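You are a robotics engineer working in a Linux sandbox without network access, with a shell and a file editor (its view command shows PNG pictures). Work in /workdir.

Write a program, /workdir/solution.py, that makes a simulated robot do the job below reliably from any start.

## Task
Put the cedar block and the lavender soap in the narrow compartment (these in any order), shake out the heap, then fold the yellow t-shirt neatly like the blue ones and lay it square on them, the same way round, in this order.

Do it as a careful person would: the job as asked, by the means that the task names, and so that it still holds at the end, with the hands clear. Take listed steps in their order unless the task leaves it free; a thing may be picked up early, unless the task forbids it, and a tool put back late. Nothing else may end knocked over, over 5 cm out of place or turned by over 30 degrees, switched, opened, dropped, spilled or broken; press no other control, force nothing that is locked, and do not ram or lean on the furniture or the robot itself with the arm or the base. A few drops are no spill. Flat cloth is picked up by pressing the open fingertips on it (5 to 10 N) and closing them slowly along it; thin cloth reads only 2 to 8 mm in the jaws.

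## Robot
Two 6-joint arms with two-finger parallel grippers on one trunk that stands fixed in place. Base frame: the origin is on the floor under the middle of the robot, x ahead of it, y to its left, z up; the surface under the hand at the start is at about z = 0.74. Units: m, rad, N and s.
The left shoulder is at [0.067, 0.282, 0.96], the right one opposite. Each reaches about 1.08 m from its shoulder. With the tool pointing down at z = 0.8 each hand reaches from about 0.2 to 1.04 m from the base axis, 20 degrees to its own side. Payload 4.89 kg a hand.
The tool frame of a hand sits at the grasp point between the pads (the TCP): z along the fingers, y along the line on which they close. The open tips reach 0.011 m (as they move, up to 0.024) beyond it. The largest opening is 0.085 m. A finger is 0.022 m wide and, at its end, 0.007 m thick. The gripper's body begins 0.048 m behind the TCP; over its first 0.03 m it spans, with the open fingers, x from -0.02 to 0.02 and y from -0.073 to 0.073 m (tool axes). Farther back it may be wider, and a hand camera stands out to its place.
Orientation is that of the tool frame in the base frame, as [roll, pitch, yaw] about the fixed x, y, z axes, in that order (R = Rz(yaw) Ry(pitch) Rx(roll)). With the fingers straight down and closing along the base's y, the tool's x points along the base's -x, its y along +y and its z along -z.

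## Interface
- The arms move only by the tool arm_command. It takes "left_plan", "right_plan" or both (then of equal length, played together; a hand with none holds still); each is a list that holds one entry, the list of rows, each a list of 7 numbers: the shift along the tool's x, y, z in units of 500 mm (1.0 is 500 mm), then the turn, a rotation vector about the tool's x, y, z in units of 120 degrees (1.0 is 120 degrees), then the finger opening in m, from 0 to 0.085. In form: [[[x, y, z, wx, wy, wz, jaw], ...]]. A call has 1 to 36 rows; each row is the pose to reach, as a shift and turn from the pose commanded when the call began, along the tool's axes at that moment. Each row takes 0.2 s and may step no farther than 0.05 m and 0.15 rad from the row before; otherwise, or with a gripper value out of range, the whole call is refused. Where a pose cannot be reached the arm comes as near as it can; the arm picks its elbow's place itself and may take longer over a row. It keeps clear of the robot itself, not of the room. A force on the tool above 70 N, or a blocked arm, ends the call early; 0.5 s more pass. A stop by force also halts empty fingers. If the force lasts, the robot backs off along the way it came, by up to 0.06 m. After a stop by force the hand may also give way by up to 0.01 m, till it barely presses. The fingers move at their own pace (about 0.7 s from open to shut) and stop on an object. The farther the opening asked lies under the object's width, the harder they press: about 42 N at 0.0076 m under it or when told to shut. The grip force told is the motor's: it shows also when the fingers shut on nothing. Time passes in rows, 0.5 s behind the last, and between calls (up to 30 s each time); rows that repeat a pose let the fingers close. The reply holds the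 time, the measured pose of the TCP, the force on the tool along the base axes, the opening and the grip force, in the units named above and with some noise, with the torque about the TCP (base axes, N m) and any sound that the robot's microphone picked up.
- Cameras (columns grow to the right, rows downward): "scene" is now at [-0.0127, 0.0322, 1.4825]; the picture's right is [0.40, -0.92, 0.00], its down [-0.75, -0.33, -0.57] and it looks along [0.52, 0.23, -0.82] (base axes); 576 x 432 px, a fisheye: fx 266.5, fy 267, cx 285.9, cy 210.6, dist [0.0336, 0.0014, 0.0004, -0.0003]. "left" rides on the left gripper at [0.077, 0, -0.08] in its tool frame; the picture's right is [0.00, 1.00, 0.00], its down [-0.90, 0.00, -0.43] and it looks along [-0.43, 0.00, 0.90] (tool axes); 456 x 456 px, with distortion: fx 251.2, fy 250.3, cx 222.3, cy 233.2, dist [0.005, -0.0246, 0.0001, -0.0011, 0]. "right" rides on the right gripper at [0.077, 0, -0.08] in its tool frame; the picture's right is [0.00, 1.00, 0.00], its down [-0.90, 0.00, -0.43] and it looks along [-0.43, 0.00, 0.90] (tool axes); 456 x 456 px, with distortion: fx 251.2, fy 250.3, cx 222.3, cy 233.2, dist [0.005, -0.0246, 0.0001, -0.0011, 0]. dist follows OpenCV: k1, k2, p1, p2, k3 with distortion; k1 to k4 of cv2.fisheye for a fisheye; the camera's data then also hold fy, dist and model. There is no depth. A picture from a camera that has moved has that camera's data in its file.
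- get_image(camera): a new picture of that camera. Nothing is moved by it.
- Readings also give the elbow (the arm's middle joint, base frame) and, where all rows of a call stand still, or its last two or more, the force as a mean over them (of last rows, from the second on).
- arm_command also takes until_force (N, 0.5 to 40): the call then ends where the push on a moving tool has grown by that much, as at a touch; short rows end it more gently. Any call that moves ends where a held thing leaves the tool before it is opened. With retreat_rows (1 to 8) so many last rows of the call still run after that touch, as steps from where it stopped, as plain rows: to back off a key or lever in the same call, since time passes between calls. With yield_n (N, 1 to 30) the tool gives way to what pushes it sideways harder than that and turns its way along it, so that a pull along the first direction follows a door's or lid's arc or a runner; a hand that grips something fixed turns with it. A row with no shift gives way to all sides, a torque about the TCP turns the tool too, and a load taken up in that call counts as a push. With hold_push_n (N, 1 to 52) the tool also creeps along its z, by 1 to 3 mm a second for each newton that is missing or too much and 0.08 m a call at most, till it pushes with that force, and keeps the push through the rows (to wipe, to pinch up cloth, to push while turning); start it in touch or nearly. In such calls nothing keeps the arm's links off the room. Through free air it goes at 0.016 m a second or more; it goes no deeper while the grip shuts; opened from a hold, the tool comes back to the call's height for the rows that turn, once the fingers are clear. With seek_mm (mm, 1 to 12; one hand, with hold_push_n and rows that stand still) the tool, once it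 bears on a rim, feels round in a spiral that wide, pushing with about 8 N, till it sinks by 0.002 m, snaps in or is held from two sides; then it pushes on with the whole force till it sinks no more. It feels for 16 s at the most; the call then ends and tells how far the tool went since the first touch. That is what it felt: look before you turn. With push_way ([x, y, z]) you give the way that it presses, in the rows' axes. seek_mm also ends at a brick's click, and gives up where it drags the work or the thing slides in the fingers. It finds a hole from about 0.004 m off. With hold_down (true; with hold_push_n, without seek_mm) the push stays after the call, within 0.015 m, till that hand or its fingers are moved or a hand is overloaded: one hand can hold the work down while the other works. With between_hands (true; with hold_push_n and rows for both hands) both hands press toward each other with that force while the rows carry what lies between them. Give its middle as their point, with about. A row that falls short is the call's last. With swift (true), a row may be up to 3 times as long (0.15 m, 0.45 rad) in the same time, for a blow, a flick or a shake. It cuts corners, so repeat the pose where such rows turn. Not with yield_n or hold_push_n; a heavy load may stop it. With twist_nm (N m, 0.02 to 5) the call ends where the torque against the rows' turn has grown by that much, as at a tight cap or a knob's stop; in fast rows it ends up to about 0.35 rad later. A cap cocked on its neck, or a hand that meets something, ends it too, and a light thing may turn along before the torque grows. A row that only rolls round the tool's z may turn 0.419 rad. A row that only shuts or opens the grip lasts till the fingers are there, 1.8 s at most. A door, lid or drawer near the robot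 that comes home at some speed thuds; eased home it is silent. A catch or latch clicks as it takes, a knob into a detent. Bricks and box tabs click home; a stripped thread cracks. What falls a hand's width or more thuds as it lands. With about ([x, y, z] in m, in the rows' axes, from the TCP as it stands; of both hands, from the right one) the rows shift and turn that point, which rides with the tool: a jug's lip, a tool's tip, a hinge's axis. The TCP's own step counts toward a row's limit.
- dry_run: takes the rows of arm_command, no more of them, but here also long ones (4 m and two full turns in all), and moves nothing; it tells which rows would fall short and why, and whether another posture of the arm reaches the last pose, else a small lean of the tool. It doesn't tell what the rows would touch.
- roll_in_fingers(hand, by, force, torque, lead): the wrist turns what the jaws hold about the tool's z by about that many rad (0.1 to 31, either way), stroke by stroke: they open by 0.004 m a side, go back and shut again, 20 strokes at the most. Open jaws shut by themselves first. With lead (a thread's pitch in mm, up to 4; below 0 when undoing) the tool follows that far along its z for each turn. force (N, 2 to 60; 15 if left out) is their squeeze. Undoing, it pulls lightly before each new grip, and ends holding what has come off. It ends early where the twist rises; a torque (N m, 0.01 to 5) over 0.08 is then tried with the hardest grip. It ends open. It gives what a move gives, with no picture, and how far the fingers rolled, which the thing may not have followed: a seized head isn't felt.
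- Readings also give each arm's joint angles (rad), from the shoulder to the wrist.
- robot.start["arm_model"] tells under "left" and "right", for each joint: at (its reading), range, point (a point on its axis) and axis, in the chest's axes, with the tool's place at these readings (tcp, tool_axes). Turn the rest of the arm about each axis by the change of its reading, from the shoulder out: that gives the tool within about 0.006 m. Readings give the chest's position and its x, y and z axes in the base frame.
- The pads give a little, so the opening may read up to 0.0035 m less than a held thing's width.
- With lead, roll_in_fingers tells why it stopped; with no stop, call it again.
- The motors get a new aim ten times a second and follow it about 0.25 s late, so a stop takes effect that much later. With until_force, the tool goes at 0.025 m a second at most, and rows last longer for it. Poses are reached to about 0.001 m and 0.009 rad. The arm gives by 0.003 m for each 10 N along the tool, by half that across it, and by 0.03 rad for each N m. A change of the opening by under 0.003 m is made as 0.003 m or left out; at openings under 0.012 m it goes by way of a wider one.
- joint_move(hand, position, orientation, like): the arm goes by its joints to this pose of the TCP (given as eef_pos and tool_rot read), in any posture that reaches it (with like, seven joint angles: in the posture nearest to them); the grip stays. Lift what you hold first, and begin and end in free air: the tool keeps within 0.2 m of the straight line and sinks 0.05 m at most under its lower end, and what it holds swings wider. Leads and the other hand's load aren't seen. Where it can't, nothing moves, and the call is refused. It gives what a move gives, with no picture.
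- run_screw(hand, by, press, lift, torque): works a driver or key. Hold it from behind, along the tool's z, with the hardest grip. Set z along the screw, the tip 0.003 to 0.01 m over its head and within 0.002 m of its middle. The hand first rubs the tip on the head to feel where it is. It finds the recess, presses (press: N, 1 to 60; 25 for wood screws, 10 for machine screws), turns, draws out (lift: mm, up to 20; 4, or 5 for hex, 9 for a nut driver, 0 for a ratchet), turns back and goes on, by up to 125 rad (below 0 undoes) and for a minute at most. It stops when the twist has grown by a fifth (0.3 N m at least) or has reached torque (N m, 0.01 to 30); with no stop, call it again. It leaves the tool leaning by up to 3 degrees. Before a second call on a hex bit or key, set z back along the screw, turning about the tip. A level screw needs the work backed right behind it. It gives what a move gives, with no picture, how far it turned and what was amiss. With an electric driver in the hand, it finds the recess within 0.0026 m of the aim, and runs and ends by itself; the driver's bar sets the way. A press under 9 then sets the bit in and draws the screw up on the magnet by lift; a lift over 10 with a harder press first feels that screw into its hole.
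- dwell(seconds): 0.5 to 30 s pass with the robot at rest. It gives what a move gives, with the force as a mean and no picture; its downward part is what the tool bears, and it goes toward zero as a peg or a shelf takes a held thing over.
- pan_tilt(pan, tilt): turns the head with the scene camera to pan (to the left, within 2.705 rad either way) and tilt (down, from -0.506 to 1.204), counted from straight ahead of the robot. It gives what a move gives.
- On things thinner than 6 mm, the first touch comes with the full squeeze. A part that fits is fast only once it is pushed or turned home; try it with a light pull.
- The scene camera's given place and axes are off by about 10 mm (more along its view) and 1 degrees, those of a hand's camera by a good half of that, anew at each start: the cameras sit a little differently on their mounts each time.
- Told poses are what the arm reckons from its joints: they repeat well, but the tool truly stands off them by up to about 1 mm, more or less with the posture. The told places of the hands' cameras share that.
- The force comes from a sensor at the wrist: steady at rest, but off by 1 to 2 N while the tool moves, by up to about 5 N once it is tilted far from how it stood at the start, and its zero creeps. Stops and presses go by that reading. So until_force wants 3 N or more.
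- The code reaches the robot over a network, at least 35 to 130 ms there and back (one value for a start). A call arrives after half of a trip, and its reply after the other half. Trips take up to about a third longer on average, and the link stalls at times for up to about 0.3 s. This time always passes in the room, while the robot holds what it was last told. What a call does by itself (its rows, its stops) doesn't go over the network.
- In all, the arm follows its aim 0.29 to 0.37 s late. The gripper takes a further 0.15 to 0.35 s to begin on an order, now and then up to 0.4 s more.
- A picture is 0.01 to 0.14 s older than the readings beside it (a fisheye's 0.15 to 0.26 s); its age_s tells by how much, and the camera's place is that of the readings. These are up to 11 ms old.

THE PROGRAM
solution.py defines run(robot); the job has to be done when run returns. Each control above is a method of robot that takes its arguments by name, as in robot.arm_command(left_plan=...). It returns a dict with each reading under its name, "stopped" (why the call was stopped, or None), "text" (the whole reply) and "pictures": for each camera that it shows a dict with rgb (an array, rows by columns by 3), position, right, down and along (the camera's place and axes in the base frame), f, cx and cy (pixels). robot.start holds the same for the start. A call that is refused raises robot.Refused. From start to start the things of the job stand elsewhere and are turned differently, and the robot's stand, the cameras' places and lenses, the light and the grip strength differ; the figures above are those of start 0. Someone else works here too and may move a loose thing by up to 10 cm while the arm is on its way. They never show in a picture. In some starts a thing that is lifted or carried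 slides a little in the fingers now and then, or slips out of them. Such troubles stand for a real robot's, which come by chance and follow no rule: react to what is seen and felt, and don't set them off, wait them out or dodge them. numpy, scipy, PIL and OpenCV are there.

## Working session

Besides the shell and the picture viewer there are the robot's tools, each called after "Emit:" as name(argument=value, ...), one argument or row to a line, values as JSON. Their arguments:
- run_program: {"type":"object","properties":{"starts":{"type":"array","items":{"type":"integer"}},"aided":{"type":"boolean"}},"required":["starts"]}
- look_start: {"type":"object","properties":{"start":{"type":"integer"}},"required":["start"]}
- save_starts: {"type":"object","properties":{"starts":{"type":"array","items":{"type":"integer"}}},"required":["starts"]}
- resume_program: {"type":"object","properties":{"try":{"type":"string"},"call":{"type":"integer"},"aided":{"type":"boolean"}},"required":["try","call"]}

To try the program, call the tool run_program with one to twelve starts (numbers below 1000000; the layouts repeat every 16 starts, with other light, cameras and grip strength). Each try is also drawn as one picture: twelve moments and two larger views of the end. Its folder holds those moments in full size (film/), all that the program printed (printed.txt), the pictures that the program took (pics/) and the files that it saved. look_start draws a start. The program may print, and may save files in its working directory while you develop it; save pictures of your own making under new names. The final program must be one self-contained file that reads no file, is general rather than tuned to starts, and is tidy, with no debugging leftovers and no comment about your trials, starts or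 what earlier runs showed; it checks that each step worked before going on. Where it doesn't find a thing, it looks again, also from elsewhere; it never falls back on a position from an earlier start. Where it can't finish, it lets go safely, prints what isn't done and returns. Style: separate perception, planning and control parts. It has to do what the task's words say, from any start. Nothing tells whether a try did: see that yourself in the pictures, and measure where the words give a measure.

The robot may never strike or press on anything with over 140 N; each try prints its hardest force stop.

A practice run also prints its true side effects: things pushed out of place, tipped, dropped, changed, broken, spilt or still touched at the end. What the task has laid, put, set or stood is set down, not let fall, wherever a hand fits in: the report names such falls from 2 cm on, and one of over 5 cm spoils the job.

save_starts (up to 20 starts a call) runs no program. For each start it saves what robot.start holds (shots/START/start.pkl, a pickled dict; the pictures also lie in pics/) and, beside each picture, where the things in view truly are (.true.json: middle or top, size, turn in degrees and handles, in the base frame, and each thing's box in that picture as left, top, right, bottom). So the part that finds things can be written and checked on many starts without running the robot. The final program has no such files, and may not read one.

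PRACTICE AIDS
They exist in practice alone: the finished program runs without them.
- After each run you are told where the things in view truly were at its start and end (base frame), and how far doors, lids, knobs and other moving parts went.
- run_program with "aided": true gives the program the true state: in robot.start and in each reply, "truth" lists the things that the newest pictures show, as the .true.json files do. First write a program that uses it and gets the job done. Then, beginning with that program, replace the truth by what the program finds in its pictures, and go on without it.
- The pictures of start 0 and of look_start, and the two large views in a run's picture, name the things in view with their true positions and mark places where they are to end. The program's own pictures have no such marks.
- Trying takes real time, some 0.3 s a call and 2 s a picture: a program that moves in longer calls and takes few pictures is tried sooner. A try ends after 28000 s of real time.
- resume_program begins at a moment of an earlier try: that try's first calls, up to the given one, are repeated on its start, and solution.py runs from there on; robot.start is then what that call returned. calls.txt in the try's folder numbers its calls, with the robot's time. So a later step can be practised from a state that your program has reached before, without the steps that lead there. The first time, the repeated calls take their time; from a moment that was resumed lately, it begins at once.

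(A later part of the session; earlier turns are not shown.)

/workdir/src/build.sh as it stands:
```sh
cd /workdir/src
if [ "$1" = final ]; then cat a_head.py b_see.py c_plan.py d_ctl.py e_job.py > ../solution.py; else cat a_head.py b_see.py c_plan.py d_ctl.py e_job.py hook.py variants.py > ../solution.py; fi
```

```bash
cd /workdir/src; bash build.sh; cat a_head.py b_see.py; cat ../dev/fin.py ../dev/st.py ../dev/ev.py
```

```text
"""Stows two blocks in a tray, then shakes out a t-shirt, folds it and lays it on the pile.

The parts: geometry, perception (pictures to places), planning (places to hand poses),
control (hand poses to robot calls) and the job, which strings them together and checks each step.
Units are m, rad and N.
"""
import itertools
from collections import namedtuple

import cv2
import numpy as np
from scipy.optimize import least_squares
from scipy.spatial.transform import Rotation

HANDS = ("left", "right")
UP = np.array([0.0, 0.0, 1.0])

TABLE = 0.74            # height of the table top
TRAY_FLOOR = 0.745
TRAY_RIM = 0.77
TRAY_WALL = 0.01        # thickness
PILE_TOP = 0.787
BLOCK_HEIGHT = 0.02
HALF_BODY = 0.16        # half the width of the t-shirt's body
TRIES = 4               # at each step


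class Trouble(Exception):
    """A step cannot go on as planned."""


# ---------------------------------------------------------------------------------------------
# Geometry
# ---------------------------------------------------------------------------------------------

def unit(vector):
    return np.asarray(vector, float) / np.linalg.norm(vector)


def wrap(angle, period=2 * np.pi):
    return (angle + period / 2) % period - period / 2


def level(heading):
    """The level unit vector with this heading."""
    return np.array([np.cos(heading), np.sin(heading), 0.0])


def heading_of(vector):
    return np.arctan2(vector[1], vector[0])


def at_height(point, z):
    return np.array([point[0], point[1], z])


def turn(vector):
    """The matrix of a rotation vector."""
    return Rotation.from_rotvec(vector).as_matrix()


def angle_between(axes, other):
    return np.arccos(np.clip((np.sum(axes * other) - 1) / 2, -1, 1))


class Frame:
    """Level axes on the table; with a size, also the rectangle round their origin."""

    def __init__(self, origin, angle, size=(0.0, 0.0)):
        self.origin = at_height(origin, 0.0)
        self.angle = wrap(angle)
        self.ex, self.ey = level(angle), level(angle + np.pi / 2)
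        self.size = np.array(size, float)

    def at(self, x=0.0, y=0.0, z=TABLE):
        x, y = np.asarray(x)[..., None], np.asarray(y)[..., None]
        return self.origin + x * self.ex + y * self.ey + z * UP

    def local(self, points):
        return (np.asarray(points)[..., :2] - self.origin[:2]) @ np.array([self.ex[:2], self.ey[:2]]).T

    def shifted(self, x, y, angle=0.0):
        return Frame(self.at(x, y), self.angle + angle, self.size)

    def distance(self, points):
        """Distance from the rectangle's outline, negative inside."""
        beyond = np.abs(self.local(points)) - self.size / 2
        return np.linalg.norm(np.maximum(beyond, 0), axis=-1) + np.minimum(beyond.max(axis=-1), 0)

    def corners(self):
        x, y = self.size / 2
        return self.at([-x, x, x, -x], [-y, -y, y, y])


BASE = Frame((0.0, 0.0), 0.0)


# ---------------------------------------------------------------------------------------------
# Perception
# ---------------------------------------------------------------------------------------------

# Tests on a pixel's red/green and blue/green ratios, each relative to that of the table top,
# and on its brightness.
COLOURS = {
    "yellow": lambda red, blue, light: (blue < 0.395 * (1 + red)) & (red < 1.17),
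    "print": lambda red, blue, light: (red > 1.22) & (blue < 1.05),
    "blue": lambda red, blue, light: (red < 0.87) & (blue > 1.14),
    "not wood": lambda red, blue, light: blue > 1.09,
    "glare": lambda red, blue, light: (blue > 1.12) & (light > 215),
    "cedar block": lambda red, blue, light: (red > 1.19) & (blue < 1.12),
    "lavender soap": lambda red, blue, light: (red * blue > 1.24) & (blue > 1.2) & (red > 0.92),
}
WOOD = np.array([1.055, 0.84])      # the table top's ratios relative to those of grey


def hue(colours):
    return (colours[..., ::2] + 1.0) / (colours[..., 1:2] + 1.0)


def camera_axes(picture):
    return np.array([picture["right"], picture["down"], picture["along"]], float).T


def feature_rays(picture):
    """Directions in camera axes, and descriptors, of a hand camera's keypoints."""
    grey = cv2.createCLAHE(3.0, (6, 6)).apply(cv2.cvtColor(picture["rgb"], cv2.COLOR_RGB2GRAY))
    sift = cv2.SIFT_create(1500, contrastThreshold=0.015, enable_precise_upscale=True)
    keys, descriptors = sift.detectAndCompute(grey, None)
    lens = np.array([[picture["f"], 0, picture["cx"]], [0, picture["fy"], picture["cy"]], [0, 0, 1]])
    pixels = np.array([key.pt for key in keys]).reshape(-1, 1, 2)
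    flat = cv2.undistortPoints(pixels, lens, np.array(picture["dist"], float)).reshape(-1, 2)
    rays = np.c_[flat, np.ones(len(flat))]
    return rays / np.linalg.norm(rays, axis=1, keepdims=True), descriptors


def calibrate(pictures):
    """The shift and turn of a hand camera on its mount that make matched rays meet."""
    features = [feature_rays(picture) for picture in pictures]
    pairs, rays = [], []
    for i, j in itertools.combinations(range(len(pictures)), 2):
        for best, second in cv2.BFMatcher().knnMatch(features[i][1], features[j][1], k=2):
            if best.distance < 0.78 * second.distance:
                pairs.append((i, j))
                rays.append((features[i][0][best.queryIdx], features[j][0][best.trainIdx]))
    rays = np.array(rays)
    axes = np.array([camera_axes(picture) for picture in pictures])[np.array(pairs)]
    places = np.array([picture["position"] for picture in pictures])[np.array(pairs)]

    def misses(mount):
        """The angle by which the two rays of each match miss, and how far ahead they cross."""
        first, second = np.einsum("nkij,nkj->kni", axes @ turn(mount[3:]), rays)
        baseline = np.diff(places + axes @ mount[:3], axis=1)[:, 0]
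        normal = np.cross(first, second)
        sine = np.linalg.norm(normal, axis=1) + 1e-9
        ranges = [np.sum(np.cross(baseline, ray) * normal, axis=1) / sine ** 2 for ray in (second, first)]
        return np.sum(baseline * normal, axis=1) / sine / (np.hypot(*ranges) + 1e-9), np.minimum(*ranges)

    mount, spread = np.zeros(6), np.array([0.004] * 3 + [0.007] * 3)
    for gate in (0.04, 0.012, 0.005):
        miss, ahead = misses(mount)
        good = (np.abs(miss) < gate) & (ahead > 0.15) & (ahead < 2)
        mount = least_squares(lambda m: np.r_[misses(m)[0][good] / 0.002, m / spread], mount,
                              loss="soft_l1", x_scale=spread).x
    return mount


class View:
    """A picture with its camera's corrected place and the table's colour in it."""

    def __init__(self, picture, mount=np.zeros(6)):
        self.picture = picture
        self.position = picture["position"] + camera_axes(picture) @ mount[:3]
        self.axes = camera_axes(picture) @ turn(mount[3:])
        self.balance = self.table_hue()

    def table_hue(self):
        if self.picture["model"] == "fisheye":      # the table is the brighter half of what lies ahead
            ahead = self.colours(Grid(BASE, (0.4, 1.0), (-0.3, 0.5), 0.01).points(TABLE)).reshape(-1, 3)
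            guess = np.median(hue(ahead[ahead[:, 1] >= np.median(ahead[:, 1])]), axis=0)
        else:                                       # the grey gripper is the darkest part of the lowest rows
            lowest = self.picture["rgb"][-60:].reshape(-1, 3)
            guess = hue(lowest[lowest[:, 1] <= np.percentile(lowest[:, 1], 30)].mean(axis=0)) * WOOD
        pixels = self.picture["rgb"][::2, ::2].reshape(-1, 3)
        wood = np.all(np.abs(hue(pixels) - guess) < 0.06, axis=1) & (pixels[:, 1] > 120) & (pixels[:, 0] < 253)
        return np.median(hue(pixels[wood]), axis=0) if wood.sum() > 500 else guess

    def project(self, points):
        x, y, z = np.moveaxis((points - self.position) @ self.axes, -1, 0)
        k = self.picture["dist"]
        if self.picture["model"] == "fisheye":
            radius = np.hypot(x, y) + 1e-12
            angle = np.arctan2(radius, z)
            scale = angle * np.polyval([k[3], k[2], k[1], k[0], 1], angle ** 2) / radius
            u, v = x * scale, y * scale
        else:
            x, y = x / np.maximum(z, 1e-4), y / np.maximum(z, 1e-4)
            square = np.minimum(x * x + y * y, 2.5)
            scale = np.polyval([k[4], k[1], k[0], 1], square)
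            u = x * scale + 2 * k[2] * x * y + k[3] * (square + 2 * x * x)
            v = y * scale + 2 * k[3] * x * y + k[2] * (square + 2 * y * y)
        return self.picture["f"] * u + self.picture["cx"], self.picture["fy"] * v + self.picture["cy"]

    def colours(self, points):
        """The colours seen at a grid of points; black outside the picture."""
        columns, rows = (np.clip(pixel, -9, 9999).astype(np.float32) for pixel in self.project(points))
        seen = cv2.remap(self.picture["rgb"], columns, rows, cv2.INTER_LINEAR)
        return cv2.GaussianBlur(seen.astype(float), (0, 0), 0.8)

    def shows(self, colour, points):
        seen = self.colours(points)
        red, blue = np.moveaxis(hue(seen) / self.balance, -1, 0)
        return COLOURS[colour](red, blue, seen[..., 1]) & (seen[..., 1] > 55)

    def behind_fingers(self, points):
        """Whether a hand's open fingers may hide these points from its camera."""
        x, y, z = np.moveaxis((points - self.position) @ self.axes, -1, 0)
        return (np.abs(x) > 0.25 * z) & (y > 0.16 * z + 0.7 * np.maximum(np.abs(x) - 0.55 * z, 0))


class Grid:
    """A level raster, to see a part of the table as from straight above."""

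    def __init__(self, frame, xs, ys, pitch=0.002):
        self.x, self.y = np.meshgrid(np.arange(*xs, pitch), np.arange(*ys, pitch))
        self.frame, self.pitch = frame, pitch

    def points(self, z):
        return self.frame.at(self.x, self.y, z)

    def mask(self, views, colour, heights):
        """The cells that have this colour in all of the views and at all of the heights."""
        return np.all([view.shows(colour, self.points(z)) for view in views for z in heights], axis=0)

    def blobs(self, mask, thinnest=0.006):
        """The mask's patches with their holes filled, largest first."""
        brush = np.ones((round(thinnest / self.pitch) | 1,) * 2, np.uint8)
        mask = cv2.morphologyEx(mask.astype(np.uint8), cv2.MORPH_OPEN, brush)
        contours = cv2.findContours(mask, cv2.RETR_EXTERNAL, cv2.CHAIN_APPROX_NONE)[0]
        flat = self.points(TABLE)
        return [Blob(flat[cv2.drawContours(np.zeros_like(mask), [contour], 0, 1, -1) > 0],
                     flat[contour[:, 0, 1], contour[:, 0, 0]], self.pitch)
                for contour in sorted(contours, key=cv2.contourArea, reverse=True)[:12]]


class Blob:
    """A patch of one colour: its cells and its outline, in the base frame."""

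    def __init__(self, cells, outline, pitch):
        self.cells, self.outline, self.pitch = cells, outline, pitch
        self.area = len(cells) * pitch ** 2
        self.middle = cells.mean(axis=0)

    def box(self):
        """The smallest rectangle round it, x along its length."""
        centre, size, degrees = cv2.minAreaRect(self.outline[:, :2].astype(np.float32))
        angle = np.radians(degrees + 90 * (size[1] > size[0]))
        return Frame(centre, angle, np.sort(size)[::-1] + self.pitch / 2)

    def hull(self):
        """Indices of the outline's convex corners, in the outline's order."""
        return np.sort(cv2.convexHull(self.outline[:, :2].astype(np.float32), returnPoints=False)[:, 0])

    def distance(self, points):
        """Distance from the outline."""
        return np.linalg.norm(np.asarray(points)[..., None, :2] - self.outline[:, :2], axis=-1).min(axis=-1)


class Scene(namedtuple("Scene", "pile tray compartment edge")):
    """The frames of the things that stay where they are."""

    def floor_at(self, point):
        if self.pile.distance(point) < 0:
            return PILE_TOP
        return TRAY_FLOOR if self.tray.distance(point) < 0 else TABLE


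def convex_patches(mask):
    """The mask with each of its patches filled out to its convex hull."""
    filled = np.zeros(mask.shape, np.uint8)
    solid = cv2.morphologyEx(mask.astype(np.uint8), cv2.MORPH_OPEN, np.ones((3, 3)))
    for contour in cv2.findContours(solid, cv2.RETR_EXTERNAL, cv2.CHAIN_APPROX_SIMPLE)[0]:
        if max(cv2.boundingRect(contour)[2:]) < 100:
            cv2.fillConvexPoly(filled, cv2.convexHull(contour), 1)
    return filled > 0


def find_roughly(view):
    """Middles of the yellow heap and of the blue pile beside it, from the head camera."""
    grid = Grid(BASE, (0.2, 1.15), (-0.6, 0.6), 0.004)
    heaps = [blob for blob in grid.blobs(grid.mask([view], "yellow", [TRAY_RIM]), 0.03) if blob.area > 0.012]
    piles = [blob for blob in grid.blobs(grid.mask([view], "blue", [PILE_TOP]), 0.03) if 0.025 < blob.area < 0.08]
    if not heaps or not piles:
        return None
    return heaps[0].middle, min(piles, key=lambda blob: np.linalg.norm(blob.middle - heaps[0].middle)).middle


def find_pile(view, near):
    """The top shirt of the blue pile, y toward its collar."""
    grid = Grid(Frame(near, 0.0), (-0.25, 0.25), (-0.25, 0.25), 0.001)
    boxes = [blob.box() for blob in grid.blobs(grid.mask([view], "blue", [PILE_TOP - 0.004]), 0.011)]
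    if not boxes or not (0.15 < boxes[0].size[1] and boxes[0].size[0] < 0.28):
        return None
    pile = Frame(boxes[0].origin, boxes[0].angle - np.pi / 2, boxes[0].size[::-1])
    top = Grid(pile, (-0.05, 0.05), (0.022 - pile.size[1] / 2, pile.size[1] / 2 - 0.022))
    shade = np.log(view.colours(top.points(PILE_TOP))[..., 1] + 1)
    seams = (shade - cv2.GaussianBlur(shade, (0, 0), 3)) ** 2
    collar_ahead = seams[top.y > 0.04].mean() > seams[top.y < -0.04].mean()
    return pile if collar_ahead else pile.shifted(0, 0, np.pi)


def find_tray(view, pile):
    """The tray's outer rectangle, y from the narrow compartment to the wide one, and the narrow one."""
    grid = Grid(pile, (-0.25, 0.25), (-0.28, 0.28), 0.001)
    mask = grid.mask([view], "not wood", [TRAY_FLOOR]) & ~view.behind_fingers(grid.points(TRAY_FLOOR))
    floors = grid.blobs(mask, 0.011)
    wide = [blob for blob in floors if blob.area > 0.04 and pile.distance(blob.middle) < 0]
    narrow = [blob for blob in floors if 0.2 < blob.box().size[0] < 0.3 and 0.03 < blob.box().size[1] < 0.08]
    if not wide or not narrow:
        return None
    floor = Blob(wide[0].cells, np.vstack([wide[0].outline, narrow[0].outline]), grid.pitch).box()
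    if abs(floor.size[1] - narrow[0].box().size[0]) > 0.012 or floor.size[0] > 0.36:
        return None
    angle = floor.angle + np.pi * ((wide[0].middle - narrow[0].middle) @ floor.ex < 0) - np.pi / 2
    tray = Frame(floor.origin, angle, floor.size[::-1] + 2 * TRAY_WALL)
    # The divider hides a strip of the narrow floor; its top edge shows where that floor ends.
    seen_to = np.percentile(tray.local(narrow[0].outline)[:, 1], 80)
    eye = tray.local(view.position)[1]
    ends = seen_to + max(eye - seen_to, 0) * (TRAY_RIM - TRAY_FLOOR) / (view.position[2] - TRAY_FLOOR)
    begins = -floor.size[0] / 2
    return tray, Frame(tray.at(0, (begins + ends) / 2), angle, (floor.size[1], ends - begins))


def find_table_edge(view, tray):
    """Axes on the table's near edge: x along it, zero at the tray's middle, and y into the table."""
    grid = Grid(tray, (-0.62, -0.16), (-0.36, -0.13))
    green = view.colours(grid.points(TABLE))[..., 1]
    rise = np.clip(green[2:] - green[:-2], 0, 20) * (cv2.erode(green, np.ones((9, 9)))[1:-1] > 80)
    xs, columns = grid.x[0], np.arange(green.shape[1])

    def strength(line):
        rows = np.round((np.polyval(line, xs) - grid.y[1, 0]) / grid.pitch).astype(int)
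        return rise[np.clip(rows, 0, len(rise) - 1), columns].mean()

    line = max(itertools.product(np.arange(-0.14, 0.14, 0.005), np.arange(-0.3, -0.15, 0.002)), key=strength)
    return tray.shifted(0, line[1], np.arctan(line[0])) if strength(line) > 5 else None


def find_block(view, name, scene, near, reach):
    """The footprint of a block within reach of a point: what its top and its foot have in common."""
    grid = Grid(Frame(near, 0.0), (-reach, reach), (-reach, reach), 0.001)
    along, inward = np.moveaxis(scene.edge.local(grid.points(TABLE)), -1, 0)
    footprint = (inward > 0.004) & (along < scene.tray.size[0] / 2)
    on_wood = scene.tray.distance(grid.points(TABLE)) > 0
    for z in scene.floor_at(near) + np.array([0.003, BLOCK_HEIGHT - 0.002]):
        mask = grid.mask([view], name, [z])
        if name == "lavender soap":     # it loses its hue where it shines
            mask |= grid.mask([view], "glare", [z]) & on_wood
        footprint &= convex_patches(mask)
    for blob in grid.blobs(footprint, 0.008):
        box = blob.box()
        if 0.043 < box.size[0] < 0.066 and 0.016 < box.size[1] < 0.048 and blob.area > 0.65 * box.size.prod():
            return box
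    return None


def find_shirt(views, scene):
    """The yellow shirt on the table. Several views from different sides trim off what stands high."""
    grid = Grid(scene.edge, (-0.74, -0.1), (-0.04, 0.6))
    mask = grid.mask(views, "yellow", [TABLE + 0.005]) & (scene.tray.distance(grid.points(TABLE)) > 0.006)
    blobs = grid.blobs(mask)
    return blobs[0] if blobs and blobs[0].area > 0.012 else None


def find_packet(view, pile):
    """The yellow shirt on the pile."""
    grid = Grid(pile, (-0.2, 0.2), (-0.22, 0.22))
    blobs = grid.blobs(grid.mask([view], "yellow", [PILE_TOP + 0.012]), 0.014)
    return blobs[0] if blobs and blobs[0].area > 0.012 else None


def print_showing(view, shirt):
    """Whether the print on the shirt's front can be seen."""
    grid = Grid(Frame(shirt.middle, 0.0), (-0.25, 0.25), (-0.25, 0.25))
    spots = grid.blobs(grid.mask([view], "print", [TABLE + 0.005]), 0.01)
    return any(np.linalg.norm(shirt.cells - spot.middle, axis=1).min() < 0.004 for spot in spots if spot.area < 0.004)


def heap_ends(heap):
    """A point on each of the two ends that stick out farthest from each other, the left one first."""
    corners = heap.outline[heap.hull()]
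    tips = max(itertools.combinations(corners, 2), key=lambda pair: np.linalg.norm(pair[0] - pair[1]))
    ends = []
    for tip, other in (tips, tips[::-1]):
        depth, aside = Frame(tip, heading_of(other - tip)).local(heap.cells).T
        ends.append(heap.cells[(np.abs(depth - 0.018) < 0.002) & (np.abs(aside) < 0.04)].mean(axis=0))
    return sorted(ends, key=lambda point: -point[1])


def near_side_marks(shirt, across):
    """The near hem corner and armpit of a shirt that lies along the table's edge."""
    toward_collar = np.cross(across, UP)
    corner = np.argmax(shirt.outline @ -(toward_collar + 0.5 * across))
    tip = np.argmax(shirt.outline @ -across)
    side = np.roll(shirt.outline, -corner, axis=0)
    count = (tip - corner) % len(side)
    side = side[:count + 1] if count < len(side) / 2 else np.vstack([side[:1], side[:count - 1:-1]])
    armpit = side[np.argmax(side @ np.cross(UP, side[-1] - side[0]))]
    return side[0], armpit


class Outline:
    """A shirt that lies with its collar toward the tray, in its own axes: x from the hem, y across.

    The axis runs from the middle of the hem to the middle of the neck. Where only one side edge is
    still unfolded (-1 near, 1 far), the middle of the hem is reckoned from that one.
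    """

    def __init__(self, blob, edge, unfolded=0):
        self.blob = blob
        self.place(edge)
        for _ in range(4):
            stations = np.linspace(0.04, 0.2, 17)
            slopes = {side: self.slope(stations, [self.side(x, side) for x in stations]) for side in (-1, 1)}
            self.place(self.frame.shifted(0, 0, slopes.get(unfolded, np.mean(list(slopes.values())))))
        near, far = (np.median([self.side(x, side) for x in stations[:6]]) for side in (-1, 1))
        hem = self.frame.at(0, {-1: near + HALF_BODY, 0: (near + far) / 2, 1: far - HALF_BODY}[unfolded])
        self.neck = self.find_neck()
        axis = self.frame.angle if self.neck is None else heading_of(self.neck - hem)
        self.place(Frame(hem, axis))
        self.length = self.x.max()

    def place(self, frame):
        """Take these axes, moved along their x to the hem."""
        x, y = frame.local(self.blob.cells).T
        lanes = np.linspace(*np.percentile(y[x < x.min() + 0.15], [15, 85]), 15)
        hem = np.median([x[np.abs(y - lane) < 0.003].min(initial=1.0) for lane in lanes])
        self.frame, self.x, self.y = frame.shifted(hem, 0), x - hem, y

    @staticmethod
    def slope(xs, ys):
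        return np.median([(ys[j] - ys[i]) / (xs[j] - xs[i]) for i in range(len(xs)) for j in range(i + 5, len(xs))])

    def side(self, x, side):
        """The y of the near (-1) or far (1) edge."""
        band = side * self.y[np.abs(self.x - x) < 0.004]
        if not len(band):
            raise Trouble("the shirt is shorter than it should be")
        return side * band.max()

    def top(self, y):
        """The x of the upper edge, at the lower side of a finger's width."""
        return min(self.x[np.abs(self.y - lane) < 0.003].max(initial=0.0) for lane in (y - 0.006, y, y + 0.006))

    def width(self, x):
        return self.side(x, 1) - self.side(x, -1)

    def find_neck(self):
        """The point between the two tips of the neckline, if they show at the outline's end."""
        corners = self.blob.outline[self.blob.hull()]
        for first, second in zip(corners, np.roll(corners, -1, axis=0)):
            middle, chord = (first + second) / 2, second - first
            if (0.075 < abs(chord @ self.frame.ey) < 0.14 and abs(chord @ self.frame.ex) < 0.04
                    and self.frame.local(middle)[0] > self.x.max() - 0.02
                    and np.linalg.norm(self.blob.outline - middle, axis=1).min() > 0.006):
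                return middle
        return None


"""fin.py RUN [starts]: last strip view and the final packet, per start"""
from ev import *
ims=[]
for s,d in dirs(sys.argv[1],[int(a) for a in sys.argv[2:]]):
    m,sc=scene(d); fs=sorted(glob.glob(d+'/pics/*_left.png'))
    ps=[loadpic(f) for f in fs]
    hi=[(f,p) for f,p in zip(fs,ps) if p['along'][2]<-0.9 and p['position'][2]>1.09]
    strip=[f for f,p in hi if sc.edge.local(p['position'])[0]<-0.25][-1]
    a=td(strip,sc.edge,m,(-0.66,-0.14),(-0.02,0.26),res=0.00114,step=0)
    b=td(fs[-1],sc.pile,m,(-0.16,0.16),(-0.16,0.16),z=0.8,res=0.0007,step=0)
    x,y=sc.pile.size/2; cv2.rectangle(b,(int((0.16-x)/0.0007),int((0.16-y)/0.0007)),(int((0.16+x)/0.0007),int((0.16+y)/0.0007)),(255,0,0),1)
    ims.append(np.vstack([a[:,:456],b[:,:456]]))
tile(ims,4 if len(ims)>6 else 3)
"""st.py RUN starts: every overhead view of the shirt after the heap's shake"""
from ev import *
ims=[]
for s,d in dirs(sys.argv[1],[int(a) for a in sys.argv[3:]]):
    m,sc=scene(d); fs=sorted(glob.glob(d+'/pics/*_left.png'))
    first=sorted(glob.glob(d+'/pics/*_scene.png'))[1]
    ps=[(f,loadpic(f)) for f in fs if f[-12:-9]>first[-13:-10]]
    hi=[f for f,p in ps if p['along'][2]<-0.8 and p['position'][2]>1.09 and sc.edge.local(p['position'])[0]<-0.2]
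    for i in eval(sys.argv[2]):
        ims.append(td(hi[min(i,len(hi)-1)],sc.edge,m,(-0.74,-0.1),(-0.05,0.55),res=0.0019,step=0.1))
tile(ims,4)
"""edge-frame top-down views of a run's left pictures, with calibration: ev.py RUN starts 'picture numbers per start as negative indices'"""
import sys,glob,re,pickle,importlib.util
from geo import *
from tv import tile
def load(path='/workdir/solution.py'):
    src=open(path).read().split('# ======== development hook')[0]
    import types; m=types.ModuleType('S'); exec(src,m.__dict__); return m
S=load()
def scene(d):
    k=pickle.load(open(d+'/scene.pkl','rb'))
    return k['mount'],S.Scene(*[S.Frame(*k[n]) for n in S.Scene._fields])
def view(f,mount):
    return S.View(loadpic(f),mount if 'left' in f else np.zeros(6))
def td(f,frame,mount,xr,yr,z=0.745,res=0.0014,step=0.1,label=None):
    v=view(f,mount)
    X,Y=np.meshgrid(np.arange(xr[0],xr[1],res),np.arange(yr[1],yr[0],-res))
    c,r=v.project(frame.at(X,Y,z))
    im=cv2.remap(v.picture['rgb'],c.astype(np.float32),r.astype(np.float32),cv2.INTER_CUBIC)
    if step: im=grid(im,xr,yr,res,step)
    cv2.putText(im,label or (f.split('/')[-3][4:]+' '+f.split('/')[-1][:-4]),(40,im.shape[0]-6),0,0.5,(0,0,255),1); return im
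def dirs(run,starts=None):
    for d in sorted(glob.glob(f'/workdir/runs/{run}_*'),key=lambda d:int(re.findall(r'start(\d+)',d)[0])):
        s=int(re.findall(r'start(\d+)',d)[0])
        if not starts or s in starts: yield s,d
if __name__=='__main__':
    ims=[]
    for s,d in dirs(sys.argv[1],[int(a) for a in sys.argv[3:]]):
        m,sc=scene(d); fs=sorted(glob.glob(d+'/pics/*_left.png'))
        for i in sys.argv[2].split(','): ims.append(td(fs[int(i)],sc.edge,m,(-0.72,-0.08),(-0.05,0.5)))
    tile(ims)
```

Emit:
run_program(
  starts=[64,65,66,67,68,69,70,71,72,75,77,79],
  aided=true,
)

```text
start 64: the program ran to its end; ended at 314 s after 159 calls; force stops 0; side effects: none; picture: runs/015_start64/film.png
truly, at the start (base frame, m): cedar block middle [0.618, 0.112, 0.75], turned 67.0 degrees; narrow compartment top [0.392, -0.103, 0.745], turned -132.0 degrees; lavender soap middle [0.545, 0.067, 0.75], turned 77.0 degrees; yellow t-shirt middle [0.794, 0.017, 0.772], its own corners (two of the hem, then the upper outer ends) [[0.736, 0.072, 0.741], [0.792, 0.024, 0.741], [0.755, -0.087, 0.741], [0.812, 0.11, 0.741]], the middle of its top edge [0.834, -0.06, 0.745], 21% lying open; folded blue t-shirt middle [0.514, -0.209, 0.776], turned -131.0 degrees; folded blue t-shirt middle [0.52, -0.217, 0.755], turned -132.0 degrees; wardrobe tray middle [0.493, -0.192, 0.755], turned -132.0 degrees; battery pack middle [1.007, -0.419, 0.807], turned -42.0 degrees
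truly, at the end (base frame, m): cedar block middle [0.411, -0.087, 0.755], turned 48.0 degrees; narrow compartment top [0.374, -0.129, 0.745], turned -132.0 degrees; lavender soap middle [0.337, -0.168, 0.755], turned 49.0 degrees; yellow t-shirt middle [0.488, -0.225, 0.801], its own corners (two of the hem, then the upper outer ends) [[0.573, -0.247, 0.798], [0.534, -0.271, 0.799], [0.47, -0.32, 0.79], [0.53, -0.194, 0.804]], the middle of its top edge [0.569, -0.317, 0.788], 28% lying open; folded blue t-shirt middle [0.496, -0.235, 0.776], turned -132.0 degrees; folded blue t-shirt middle [0.502, -0.244, 0.755], turned -133.0 degrees; wardrobe tray middle [0.475, -0.219, 0.755], turned -132.0 degrees
truly, parts that move: cordless stapler trigger slides from 0 (shut) to 7 (open) mm: -0 at the start, -0 to -0 on the way, -0 at the end
Trying again: the left hand holds no cloth
Edges: [-0.094  0.092 -0.118  0.118]
Done.

start 65: the program ran to its end; ended at 236 s after 124 calls; force stops 0; side effects: none; picture: runs/015_start65/film.png
truly, at the start (base frame, m): cedar block middle [0.611, 0.071, 0.75], turned -70.0 degrees; narrow compartment top [0.366, -0.137, 0.745], turned -136.0 degrees; lavender soap middle [0.49, 0.037, 0.75], turned 25.0 degrees; yellow t-shirt middle [0.725, -0.038, 0.772], its own corners (two of the hem, then the upper outer ends) [[0.666, 0.014, 0.741], [0.723, -0.031, 0.741], [0.69, -0.143, 0.741], [0.74, 0.055, 0.741]], the middle of its top edge [0.768, -0.114, 0.745], 20% lying open; folded blue t-shirt middle [0.479, -0.252, 0.776], turned -136.0 degrees; folded blue t-shirt middle [0.48, -0.262, 0.755], turned -137.0 degrees; wardrobe tray middle [0.459, -0.234, 0.755], turned -136.0 degrees; battery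 pack middle [0.972, -0.454, 0.807], turned -42.0 degrees; cotton rag middle [0.99, -0.566, 0.783], its own corners [[0.979, -0.647, 0.779], [0.984, -0.644, 0.782], [0.984, -0.643, 0.784], [0.977, -0.643, 0.785]], 26% lying open
truly, at the end (base frame, m): cedar block middle [0.405, -0.097, 0.755], turned -136.0 degrees; narrow compartment top [0.366, -0.137, 0.745], turned -136.0 degrees; lavender soap middle [0.325, -0.172, 0.755], turned 44.0 degrees; yellow t-shirt middle [0.479, -0.232, 0.8], its own corners (two of the hem, then the upper outer ends) [[0.585, -0.232, 0.788], [0.512, -0.296, 0.794], [0.448, -0.323, 0.801], [0.521, -0.212, 0.804]], the middle of its top edge [0.541, -0.327, 0.798], 26% lying open; folded blue t-shirt middle [0.479, -0.252, 0.776], turned -136.0 degrees; folded blue t-shirt middle [0.48, -0.262, 0.755], turned -137.0 degrees; wardrobe tray middle [0.459, -0.234, 0.755], turned -136.0 degrees
truly, parts that move: cordless stapler trigger slides from 0 (shut) to 7 (open) mm: -0 at the start, -0 to -0 on the way, -0 at the end
Edges: [-0.106  0.082 -0.116  0.108]
Done.

start 66: the program ran to its end; ended at 280 s after 162 calls; force stops 0; side effects: none; picture: runs/015_start66/film.png
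truly, at the start (base frame, m): cedar block middle [0.54, 0.027, 0.75], turned 78.0 degrees; narrow compartment top [0.357, -0.138, 0.745], turned -135.0 degrees; lavender soap middle [0.449, 0.035, 0.75], turned -147.0 degrees; yellow t-shirt middle [0.727, -0.077, 0.772], its own corners (two of the hem, then the upper outer ends) [[0.655, -0.044, 0.741], [0.723, -0.07, 0.741], [0.724, -0.187, 0.741], [0.714, 0.017, 0.741]], the middle of its top edge [0.79, -0.136, 0.745], 21% lying open; folded blue t-shirt middle [0.473, -0.251, 0.776], turned -134.0 degrees; folded blue t-shirt middle [0.475, -0.26, 0.755], turned -136.0 degrees; wardrobe tray middle [0.453, -0.233, 0.755], turned -135.0 degrees
truly, at the end (base frame, m): cedar block middle [0.39, -0.106, 0.755], turned 46.0 degrees; narrow compartment top [0.351, -0.147, 0.745], turned -134.0 degrees; lavender soap middle [0.313, -0.184, 0.755], turned -135.0 degrees; yellow t-shirt middle [0.468, -0.261, 0.802], its own corners (two of the hem, then the upper outer ends) [[0.517, -0.296, 0.8], [0.51, -0.304, 0.795], [0.458, -0.339, 0.807], [0.525, -0.276, 0.801]], the middle of its top edge [0.545, -0.342, 0.788], 27% lying open; folded blue t-shirt middle [0.468, -0.258, 0.776], turned -133.0 degrees; folded blue t-shirt middle [0.472, -0.267, 0.755], turned -135.0 degrees; wardrobe tray middle [0.448, -0.241, 0.755], turned -134.0 degrees
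truly, parts that move: cordless stapler trigger slides from 0 (shut) to 7 (open) mm: -0 at the start, -0 to -0 on the way, -0 at the end
Trying again: the cedar block has moved
Trying again: the cedar block cannot be seen
Edges: [-0.09   0.086 -0.104  0.126]
Done.

start 67: the program ran to its end; ended at 272 s after 136 calls; force stops 0; side effects: none; picture: runs/015_start67/film.png
truly, at the start (base frame, m): cedar block middle [0.67, 0.174, 0.75], turned -63.0 degrees; narrow compartment top [0.472, -0.02, 0.745], turned -138.0 degrees; lavender soap middle [0.629, 0.1, 0.75], turned -24.0 degrees; yellow t-shirt middle [0.858, 0.056, 0.772], its own corners (two of the hem, then the upper outer ends) [[0.782, 0.081, 0.741], [0.853, 0.061, 0.741], [0.867, -0.054, 0.741], [0.835, 0.147, 0.741]], the middle of its top edge [0.927, 0.004, 0.745], 21% lying open; folded blue t-shirt middle [0.582, -0.139, 0.776], turned -137.0 degrees; folded blue t-shirt middle [0.582, -0.149, 0.755], turned -139.0 degrees; wardrobe tray middle [0.563, -0.12, 0.755], turned -138.0 degrees
truly, at the end (base frame, m): cedar block middle [0.513, 0.019, 0.755], turned -137.0 degrees; narrow compartment top [0.472, -0.02, 0.745], turned -138.0 degrees; lavender soap middle [0.432, -0.055, 0.755], turned 42.0 degrees; yellow t-shirt middle [0.578, -0.121, 0.793], its own corners (two of the hem, then the upper outer ends) [[0.707, -0.136, 0.766], [0.616, -0.18, 0.8], [0.557, -0.223, 0.801], [0.619, -0.002, 0.781]], the middle of its top edge [0.65, -0.212, 0.79], 33% lying open; folded blue t-shirt middle [0.582, -0.139, 0.776], turned -137.0 degrees
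Edges: [-0.14   0.094 -0.12   0.104]
Done.

start 68: the program ran to its end; ended at 263 s after 119 calls; force stops 0; side effects: none; picture: runs/015_start68/film.png
truly, at the start (base frame, m): cedar block middle [0.781, 0.162, 0.75], turned -173.0 degrees; narrow compartment top [0.539, -0.03, 0.745], turned -134.0 degrees; lavender soap middle [0.656, 0.116, 0.75], turned -107.0 degrees; yellow t-shirt middle [0.897, 0.095, 0.772], its own corners (two of the hem, then the upper outer ends) [[0.847, 0.157, 0.741], [0.896, 0.103, 0.741], [0.847, -0.003, 0.741], [0.927, 0.185, 0.741]], the middle of its top edge [0.929, 0.014, 0.745], 21% lying open; folded blue t-shirt middle [0.656, -0.142, 0.776], turned -134.0 degrees; folded blue t-shirt middle [0.659, -0.15, 0.755], turned -135.0 degrees; wardrobe tray middle [0.636, -0.124, 0.755], turned -134.0 degrees
truly, at the end (base frame, m): cedar block middle [0.579, 0.013, 0.755], turned -135.0 degrees; narrow compartment top [0.539, -0.03, 0.745], turned -134.0 degrees; lavender soap middle [0.501, -0.066, 0.755], turned 45.0 degrees; yellow t-shirt middle [0.9, 0.221, 0.747], its own corners (two of the hem, then the upper outer ends) [[0.915, 0.414, 0.742], [1.134, 0.274, 0.742], [1.011, 0.058, 0.741], [0.715, 0.276, 0.732]], the middle of its top edge [0.852, 0.085, 0.751], 71% lying open
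Trying again: the right hand holds no cloth
Trying again: the right hand holds no cloth
Trying again: the right hand holds no cloth
Trying again: the near sleeve does not show
Stopped: the near sleeve does not show. Not done: shake out the heap; fold the t-shirt's sides; lay it folded and square on the pile

start 69: the program ran to its end; ended at 283 s after 151 calls; force stops 0; side effects: none; picture: runs/015_start69/film.png
truly, at the start (base frame, m): cedar block middle [0.637, 0.164, 0.75], turned 113.0 degrees; narrow compartment top [0.428, -0.067, 0.745], turned -135.0 degrees; lavender soap middle [0.589, 0.05, 0.75], turned -176.0 degrees; yellow t-shirt middle [0.819, 0.003, 0.772], its own corners (two of the hem, then the upper outer ends) [[0.776, 0.07, 0.741], [0.818, 0.011, 0.741], [0.757, -0.088, 0.741], [0.859, 0.089, 0.741]], the middle of its top edge [0.84, -0.081, 0.745], 21% lying open; folded blue t-shirt middle [0.543, -0.18, 0.776], turned -134.0 degrees; folded blue t-shirt middle [0.546, -0.189, 0.755], turned -136.0 degrees; wardrobe tray middle [0.523, -0.163, 0.755], turned -135.0 degrees
truly, at the end (base frame, m): cedar block middle [0.46, -0.032, 0.755], turned 45.0 degrees; narrow compartment top [0.423, -0.074, 0.745], turned -135.0 degrees; lavender soap middle [0.384, -0.112, 0.755], turned -135.0 degrees; yellow t-shirt middle [0.539, -0.178, 0.8], its own corners (two of the hem, then the upper outer ends) [[0.604, -0.184, 0.795], [0.563, -0.227, 0.795], [0.525, -0.271, 0.801], [0.607, -0.178, 0.803]], the middle of its top edge [0.614, -0.275, 0.784], 31% lying open; folded blue t-shirt middle [0.538, -0.187, 0.776], turned -134.0 degrees; folded blue t-shirt middle [0.54, -0.195, 0.755], turned -136.0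 degrees; wardrobe tray middle [0.518, -0.169, 0.755], turned -135.0 degrees
Trying again: stopped in row 16 (left hand): the held thing left the tool; the commanded pose is now the measured one
Edges: [-0.102  0.092 -0.114  0.124]
Done.

start 70: the program ran to its end; ended at 271 s after 136 calls; force stops 0; side effects: none; picture: runs/015_start70/film.png
truly, at the start (base frame, m): cedar block middle [0.724, 0.251, 0.75], turned -46.0 degrees; narrow compartment top [0.479, 0.038, 0.745], turned -133.0 degrees; lavender soap middle [0.649, 0.198, 0.75], turned 57.0 degrees; yellow t-shirt middle [0.884, 0.127, 0.772], its own corners (two of the hem, then the upper outer ends) [[0.848, 0.198, 0.741], [0.884, 0.134, 0.741], [0.813, 0.042, 0.741], [0.933, 0.208, 0.741]], the middle of its top edge [0.896, 0.041, 0.745], 21% lying open; folded blue t-shirt middle [0.597, -0.072, 0.776], turned -133.0 degrees; folded blue t-shirt middle [0.602, -0.081, 0.755], turned -134.0 degrees; wardrobe tray middle [0.577, -0.055, 0.755], turned -133.0 degrees
truly, at the end (base frame, m): cedar block middle [0.512, 0.072, 0.755], turned -133.0 degrees; narrow compartment top [0.475, 0.033, 0.745], turned -133.0 degrees; lavender soap middle [0.437, -0.007, 0.755], turned 47.0 degrees; yellow t-shirt middle [0.587, -0.057, 0.798], its own corners (two of the hem, then the upper outer ends) [[0.697, -0.034, 0.767], [0.618, -0.128, 0.795], [0.585, -0.141, 0.797], [0.625, 0.005, 0.809]], the middle of its top edge [0.667, -0.155, 0.788], 33% lying open
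Edges: [-0.118  0.098 -0.122  0.108]
Done.

start 71: the program ran to its end; ended at 130 s after 82 calls; force stops 0; side effects: none; picture: runs/015_start71/film.png
truly, at the start (base frame, m): cedar block middle [0.658, 0.112, 0.75], turned -138.0 degrees; narrow compartment top [0.474, -0.116, 0.745], turned -136.0 degrees; lavender soap middle [0.56, 0.048, 0.75], turned 157.0 degrees; yellow t-shirt middle [0.84, -0.05, 0.772], its own corners (two of the hem, then the upper outer ends) [[0.797, 0.016, 0.741], [0.839, -0.043, 0.741], [0.778, -0.142, 0.741], [0.88, 0.035, 0.741]], the middle of its top edge [0.861, -0.134, 0.745], 21% lying open; folded blue t-shirt middle [0.589, -0.23, 0.776], turned -135.0 degrees; folded blue t-shirt middle [0.591, -0.239, 0.755], turned -136.0 degrees; wardrobe tray middle [0.569, -0.212, 0.755], turned -136.0 degrees
truly, at the end (base frame, m): cedar block middle [0.514, -0.077, 0.755], turned -135.0 degrees; narrow compartment top [0.474, -0.116, 0.745], turned -136.0 degrees; lavender soap middle [0.434, -0.153, 0.755], turned -136.0 degrees; yellow t-shirt middle [0.798, -0.014, 0.747], its own corners (two of the hem, then the upper outer ends) [[0.875, 0.155, 0.743], [1.016, -0.079, 0.742], [0.855, -0.214, 0.768], [0.657, 0.114, 0.756]], the middle of its top edge [0.835, -0.002, 0.746], 62% lying open; folded blue t-shirt middle [0.589, -0.23, 0.776], turned -135.0 degrees; folded blue t-shirt middle [0.591, -0.239, 0.755], turned -136.0 degrees; wardrobe tray middle [0.569, -0.212, 0.755], turned -136.0 degrees
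Trying again: the hands would meet
Trying again: the hands would meet
Trying again: the hands would meet
Trying again: the hands would meet
Stopped: the hands would meet. Not done: shake out the heap; fold the t-shirt's sides; lay it folded and square on the pile

start 72: the program ran to its end; ended at 818 s after 405 calls; force stops 0; side effects: none; picture: runs/015_start72/film.png
truly, at the start (base frame, m): cedar block middle [0.68, 0.296, 0.75], turned 78.0 degrees; narrow compartment top [0.462, 0.085, 0.745], turned -139.0 degrees; lavender soap middle [0.593, 0.216, 0.75], turned 6.0 degrees; yellow t-shirt middle [0.792, 0.139, 0.772], its own corners (two of the hem, then the upper outer ends) [[0.737, 0.197, 0.741], [0.79, 0.146, 0.741], [0.748, 0.037, 0.741], [0.815, 0.23, 0.741]], the middle of its top edge [0.828, 0.06, 0.745], 21% lying open; folded blue t-shirt middle [0.569, -0.036, 0.776], turned -138.0 degrees; folded blue t-shirt middle [0.569, -0.046, 0.755], turned -139.0 degrees; wardrobe tray middle [0.55, -0.017, 0.755], turned -139.0 degrees
truly, at the end (base frame, m): cedar block middle [0.737, 0.371, 0.75], turned 41.0 degrees; narrow compartment top [0.462, 0.085, 0.745], turned -139.0 degrees; lavender soap middle [0.422, 0.048, 0.755], turned 41.0 degrees; yellow t-shirt middle [0.792, 0.139, 0.772], its own corners (two of the hem, then the upper outer ends) [[0.737, 0.197, 0.741], [0.79, 0.146, 0.741], [0.748, 0.037, 0.741], [0.815, 0.23, 0.741]], the middle of its top edge [0.828, 0.06, 0.745], 21% lying open
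Trying again: the cedar block does not go into the compartment
Trying again: the cedar block does not go into the compartment
Trying again: the cedar block does not go into the compartment
Trying again: the cedar block does not go into the compartment
Trying again: the cedar block does not go into the compartment
Trying again: the cedar block has moved
Trying again: the cedar block does not go into the compartment
Trying again: the cedar block does not go into the compartment
Stopped: the cedar block does not go into the compartment. Not done: put the block and the soap in the narrow compartment; shake out the heap; fold the t-shirt's sides; lay it folded and square on the pile

start 75: the program ran to its end; ended at 318 s after 159 calls; force stops 0; side effects: none; picture: runs/015_start75/film.png
truly, at the start (base frame, m): cedar block middle [0.633, 0.161, 0.75], turned 73.0 degrees; narrow compartment top [0.448, -0.049, 0.745], turned -140.0 degrees; lavender soap middle [0.608, 0.076, 0.75], turned 124.0 degrees; yellow t-shirt middle [0.838, 0.004, 0.772], its own corners (two of the hem, then the upper outer ends) [[0.762, 0.027, 0.741], [0.833, 0.009, 0.741], [0.849, -0.106, 0.741], [0.813, 0.095, 0.741]], the middle of its top edge [0.908, -0.047, 0.745], 20% lying open; folded blue t-shirt middle [0.553, -0.172, 0.776], turned -139.0 degrees; folded blue t-shirt middle [0.552, -0.183, 0.755], turned -141.0 degrees; wardrobe tray middle [0.535, -0.153, 0.755], turned -140.0 degrees
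truly, at the end (base frame, m): cedar block middle [0.488, -0.014, 0.755], turned 40.0 degrees; narrow compartment top [0.447, -0.051, 0.745], turned -140.0 degrees; lavender soap middle [0.404, -0.084, 0.755], turned -141.0 degrees; yellow t-shirt middle [0.558, -0.152, 0.795], its own corners (two of the hem, then the upper outer ends) [[0.683, -0.108, 0.765], [0.594, -0.203, 0.795], [0.523, -0.253, 0.79], [0.612, -0.112, 0.799]], the middle of its top edge [0.616, -0.262, 0.788], 36% lying open; folded blue t-shirt middle [0.552, -0.173, 0.776], turned -139.0 degrees; folded blue t-shirt middle [0.551, -0.185, 0.755], turned -141.0 degrees; wardrobe tray middle [0.533, -0.154, 0.755], turned -140.0 degrees
Trying again: the lavender soap has moved
Edges: [-0.144  0.092 -0.12   0.114]
Done.

start 77: the program ran to its end; ended at 341 s after 171 calls; force stops 0; side effects: none; picture: runs/015_start77/film.png
truly, at the start (base frame, m): cedar block middle [0.709, 0.156, 0.75], turned 170.0 degrees; narrow compartment top [0.534, -0.032, 0.745], turned -135.0 degrees; lavender soap middle [0.656, 0.097, 0.75], turned 45.0 degrees; yellow t-shirt middle [0.91, 0.015, 0.772], its own corners (two of the hem, then the upper outer ends) [[0.865, 0.08, 0.741], [0.91, 0.023, 0.741], [0.852, -0.079, 0.741], [0.948, 0.102, 0.741]], the middle of its top edge [0.935, -0.068, 0.745], 21% lying open; folded blue t-shirt middle [0.649, -0.145, 0.776], turned -134.0 degrees; folded blue t-shirt middle [0.652, -0.153, 0.755], turned -136.0 degrees; wardrobe tray middle [0.629, -0.127, 0.755], turned -135.0 degrees
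truly, at the end (base frame, m): cedar block middle [0.573, 0.009, 0.755], turned -135.0 degrees; narrow compartment top [0.534, -0.032, 0.745], turned -135.0 degrees; lavender soap middle [0.494, -0.07, 0.755], turned 45.0 degrees; yellow t-shirt middle [0.65, -0.115, 0.796], its own corners (two of the hem, then the upper outer ends) [[0.749, -0.053, 0.756], [0.679, -0.16, 0.798], [0.616, -0.202, 0.788], [0.721, -0.044, 0.784]], the middle of its top edge [0.719, -0.225, 0.788], 35% lying open
Trying again: the lavender soap has moved
Trying again: stopped in row 12 (left hand): the held thing left the tool; the commanded pose is now the measured one
Trying again: the near sleeve does not show
Trying again: the near sleeve does not show
Trying again: the left hand holds no cloth
Edges: [-0.144  0.092 -0.126  0.118]
Done.

start 79: the program ran to its end; ended at 247 s after 124 calls; force stops 0; side effects: none; picture: runs/015_start79/film.png
truly, at the start (base frame, m): cedar block middle [0.596, 0.192, 0.75], turned -5.0 degrees; narrow compartment top [0.397, -0.017, 0.745], turned -135.0 degrees; lavender soap middle [0.531, 0.118, 0.75], turned 136.0 degrees; yellow t-shirt middle [0.79, 0.094, 0.772], its own corners (two of the hem, then the upper outer ends) [[0.738, 0.154, 0.741], [0.788, 0.102, 0.741], [0.742, -0.005, 0.741], [0.817, 0.185, 0.741]], the middle of its top edge [0.823, 0.014, 0.745], 21% lying open; folded blue t-shirt middle [0.513, -0.13, 0.776], turned -134.0 degrees; folded blue t-shirt middle [0.516, -0.138, 0.755], turned -135.0 degrees; wardrobe tray middle [0.493, -0.112, 0.755], turned -135.0 degrees
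truly, at the end (base frame, m): cedar block middle [0.436, 0.022, 0.755], turned 44.0 degrees; narrow compartment top [0.397, -0.017, 0.745], turned -135.0 degrees; lavender soap middle [0.359, -0.056, 0.755], turned 45.0 degrees; yellow t-shirt middle [0.505, -0.113, 0.796], its own corners (two of the hem, then the upper outer ends) [[0.625, -0.111, 0.75], [0.536, -0.22, 0.796], [0.494, -0.169, 0.796], [0.497, -0.051, 0.805]], the middle of its top edge [0.575, -0.207, 0.79], 31% lying open; folded blue t-shirt middle [0.513, -0.13, 0.776], turned -134.0 degrees; folded blue t-shirt middle [0.516, -0.138, 0.755], turned -135.0 degrees
Edges: [-0.108  0.104 -0.116  0.104]
Done.
```

```bash
cd /workdir/dev; python fin.py 015 64 65 66 67 69 70 75 77 79; cp ../pics/s.png ../pics/s1.png; python st.py 015 '[0,1,2,3]' 64 65 66 67; cp ../pics/s.png ../pics/s2.png
```

```text
(no output)
```

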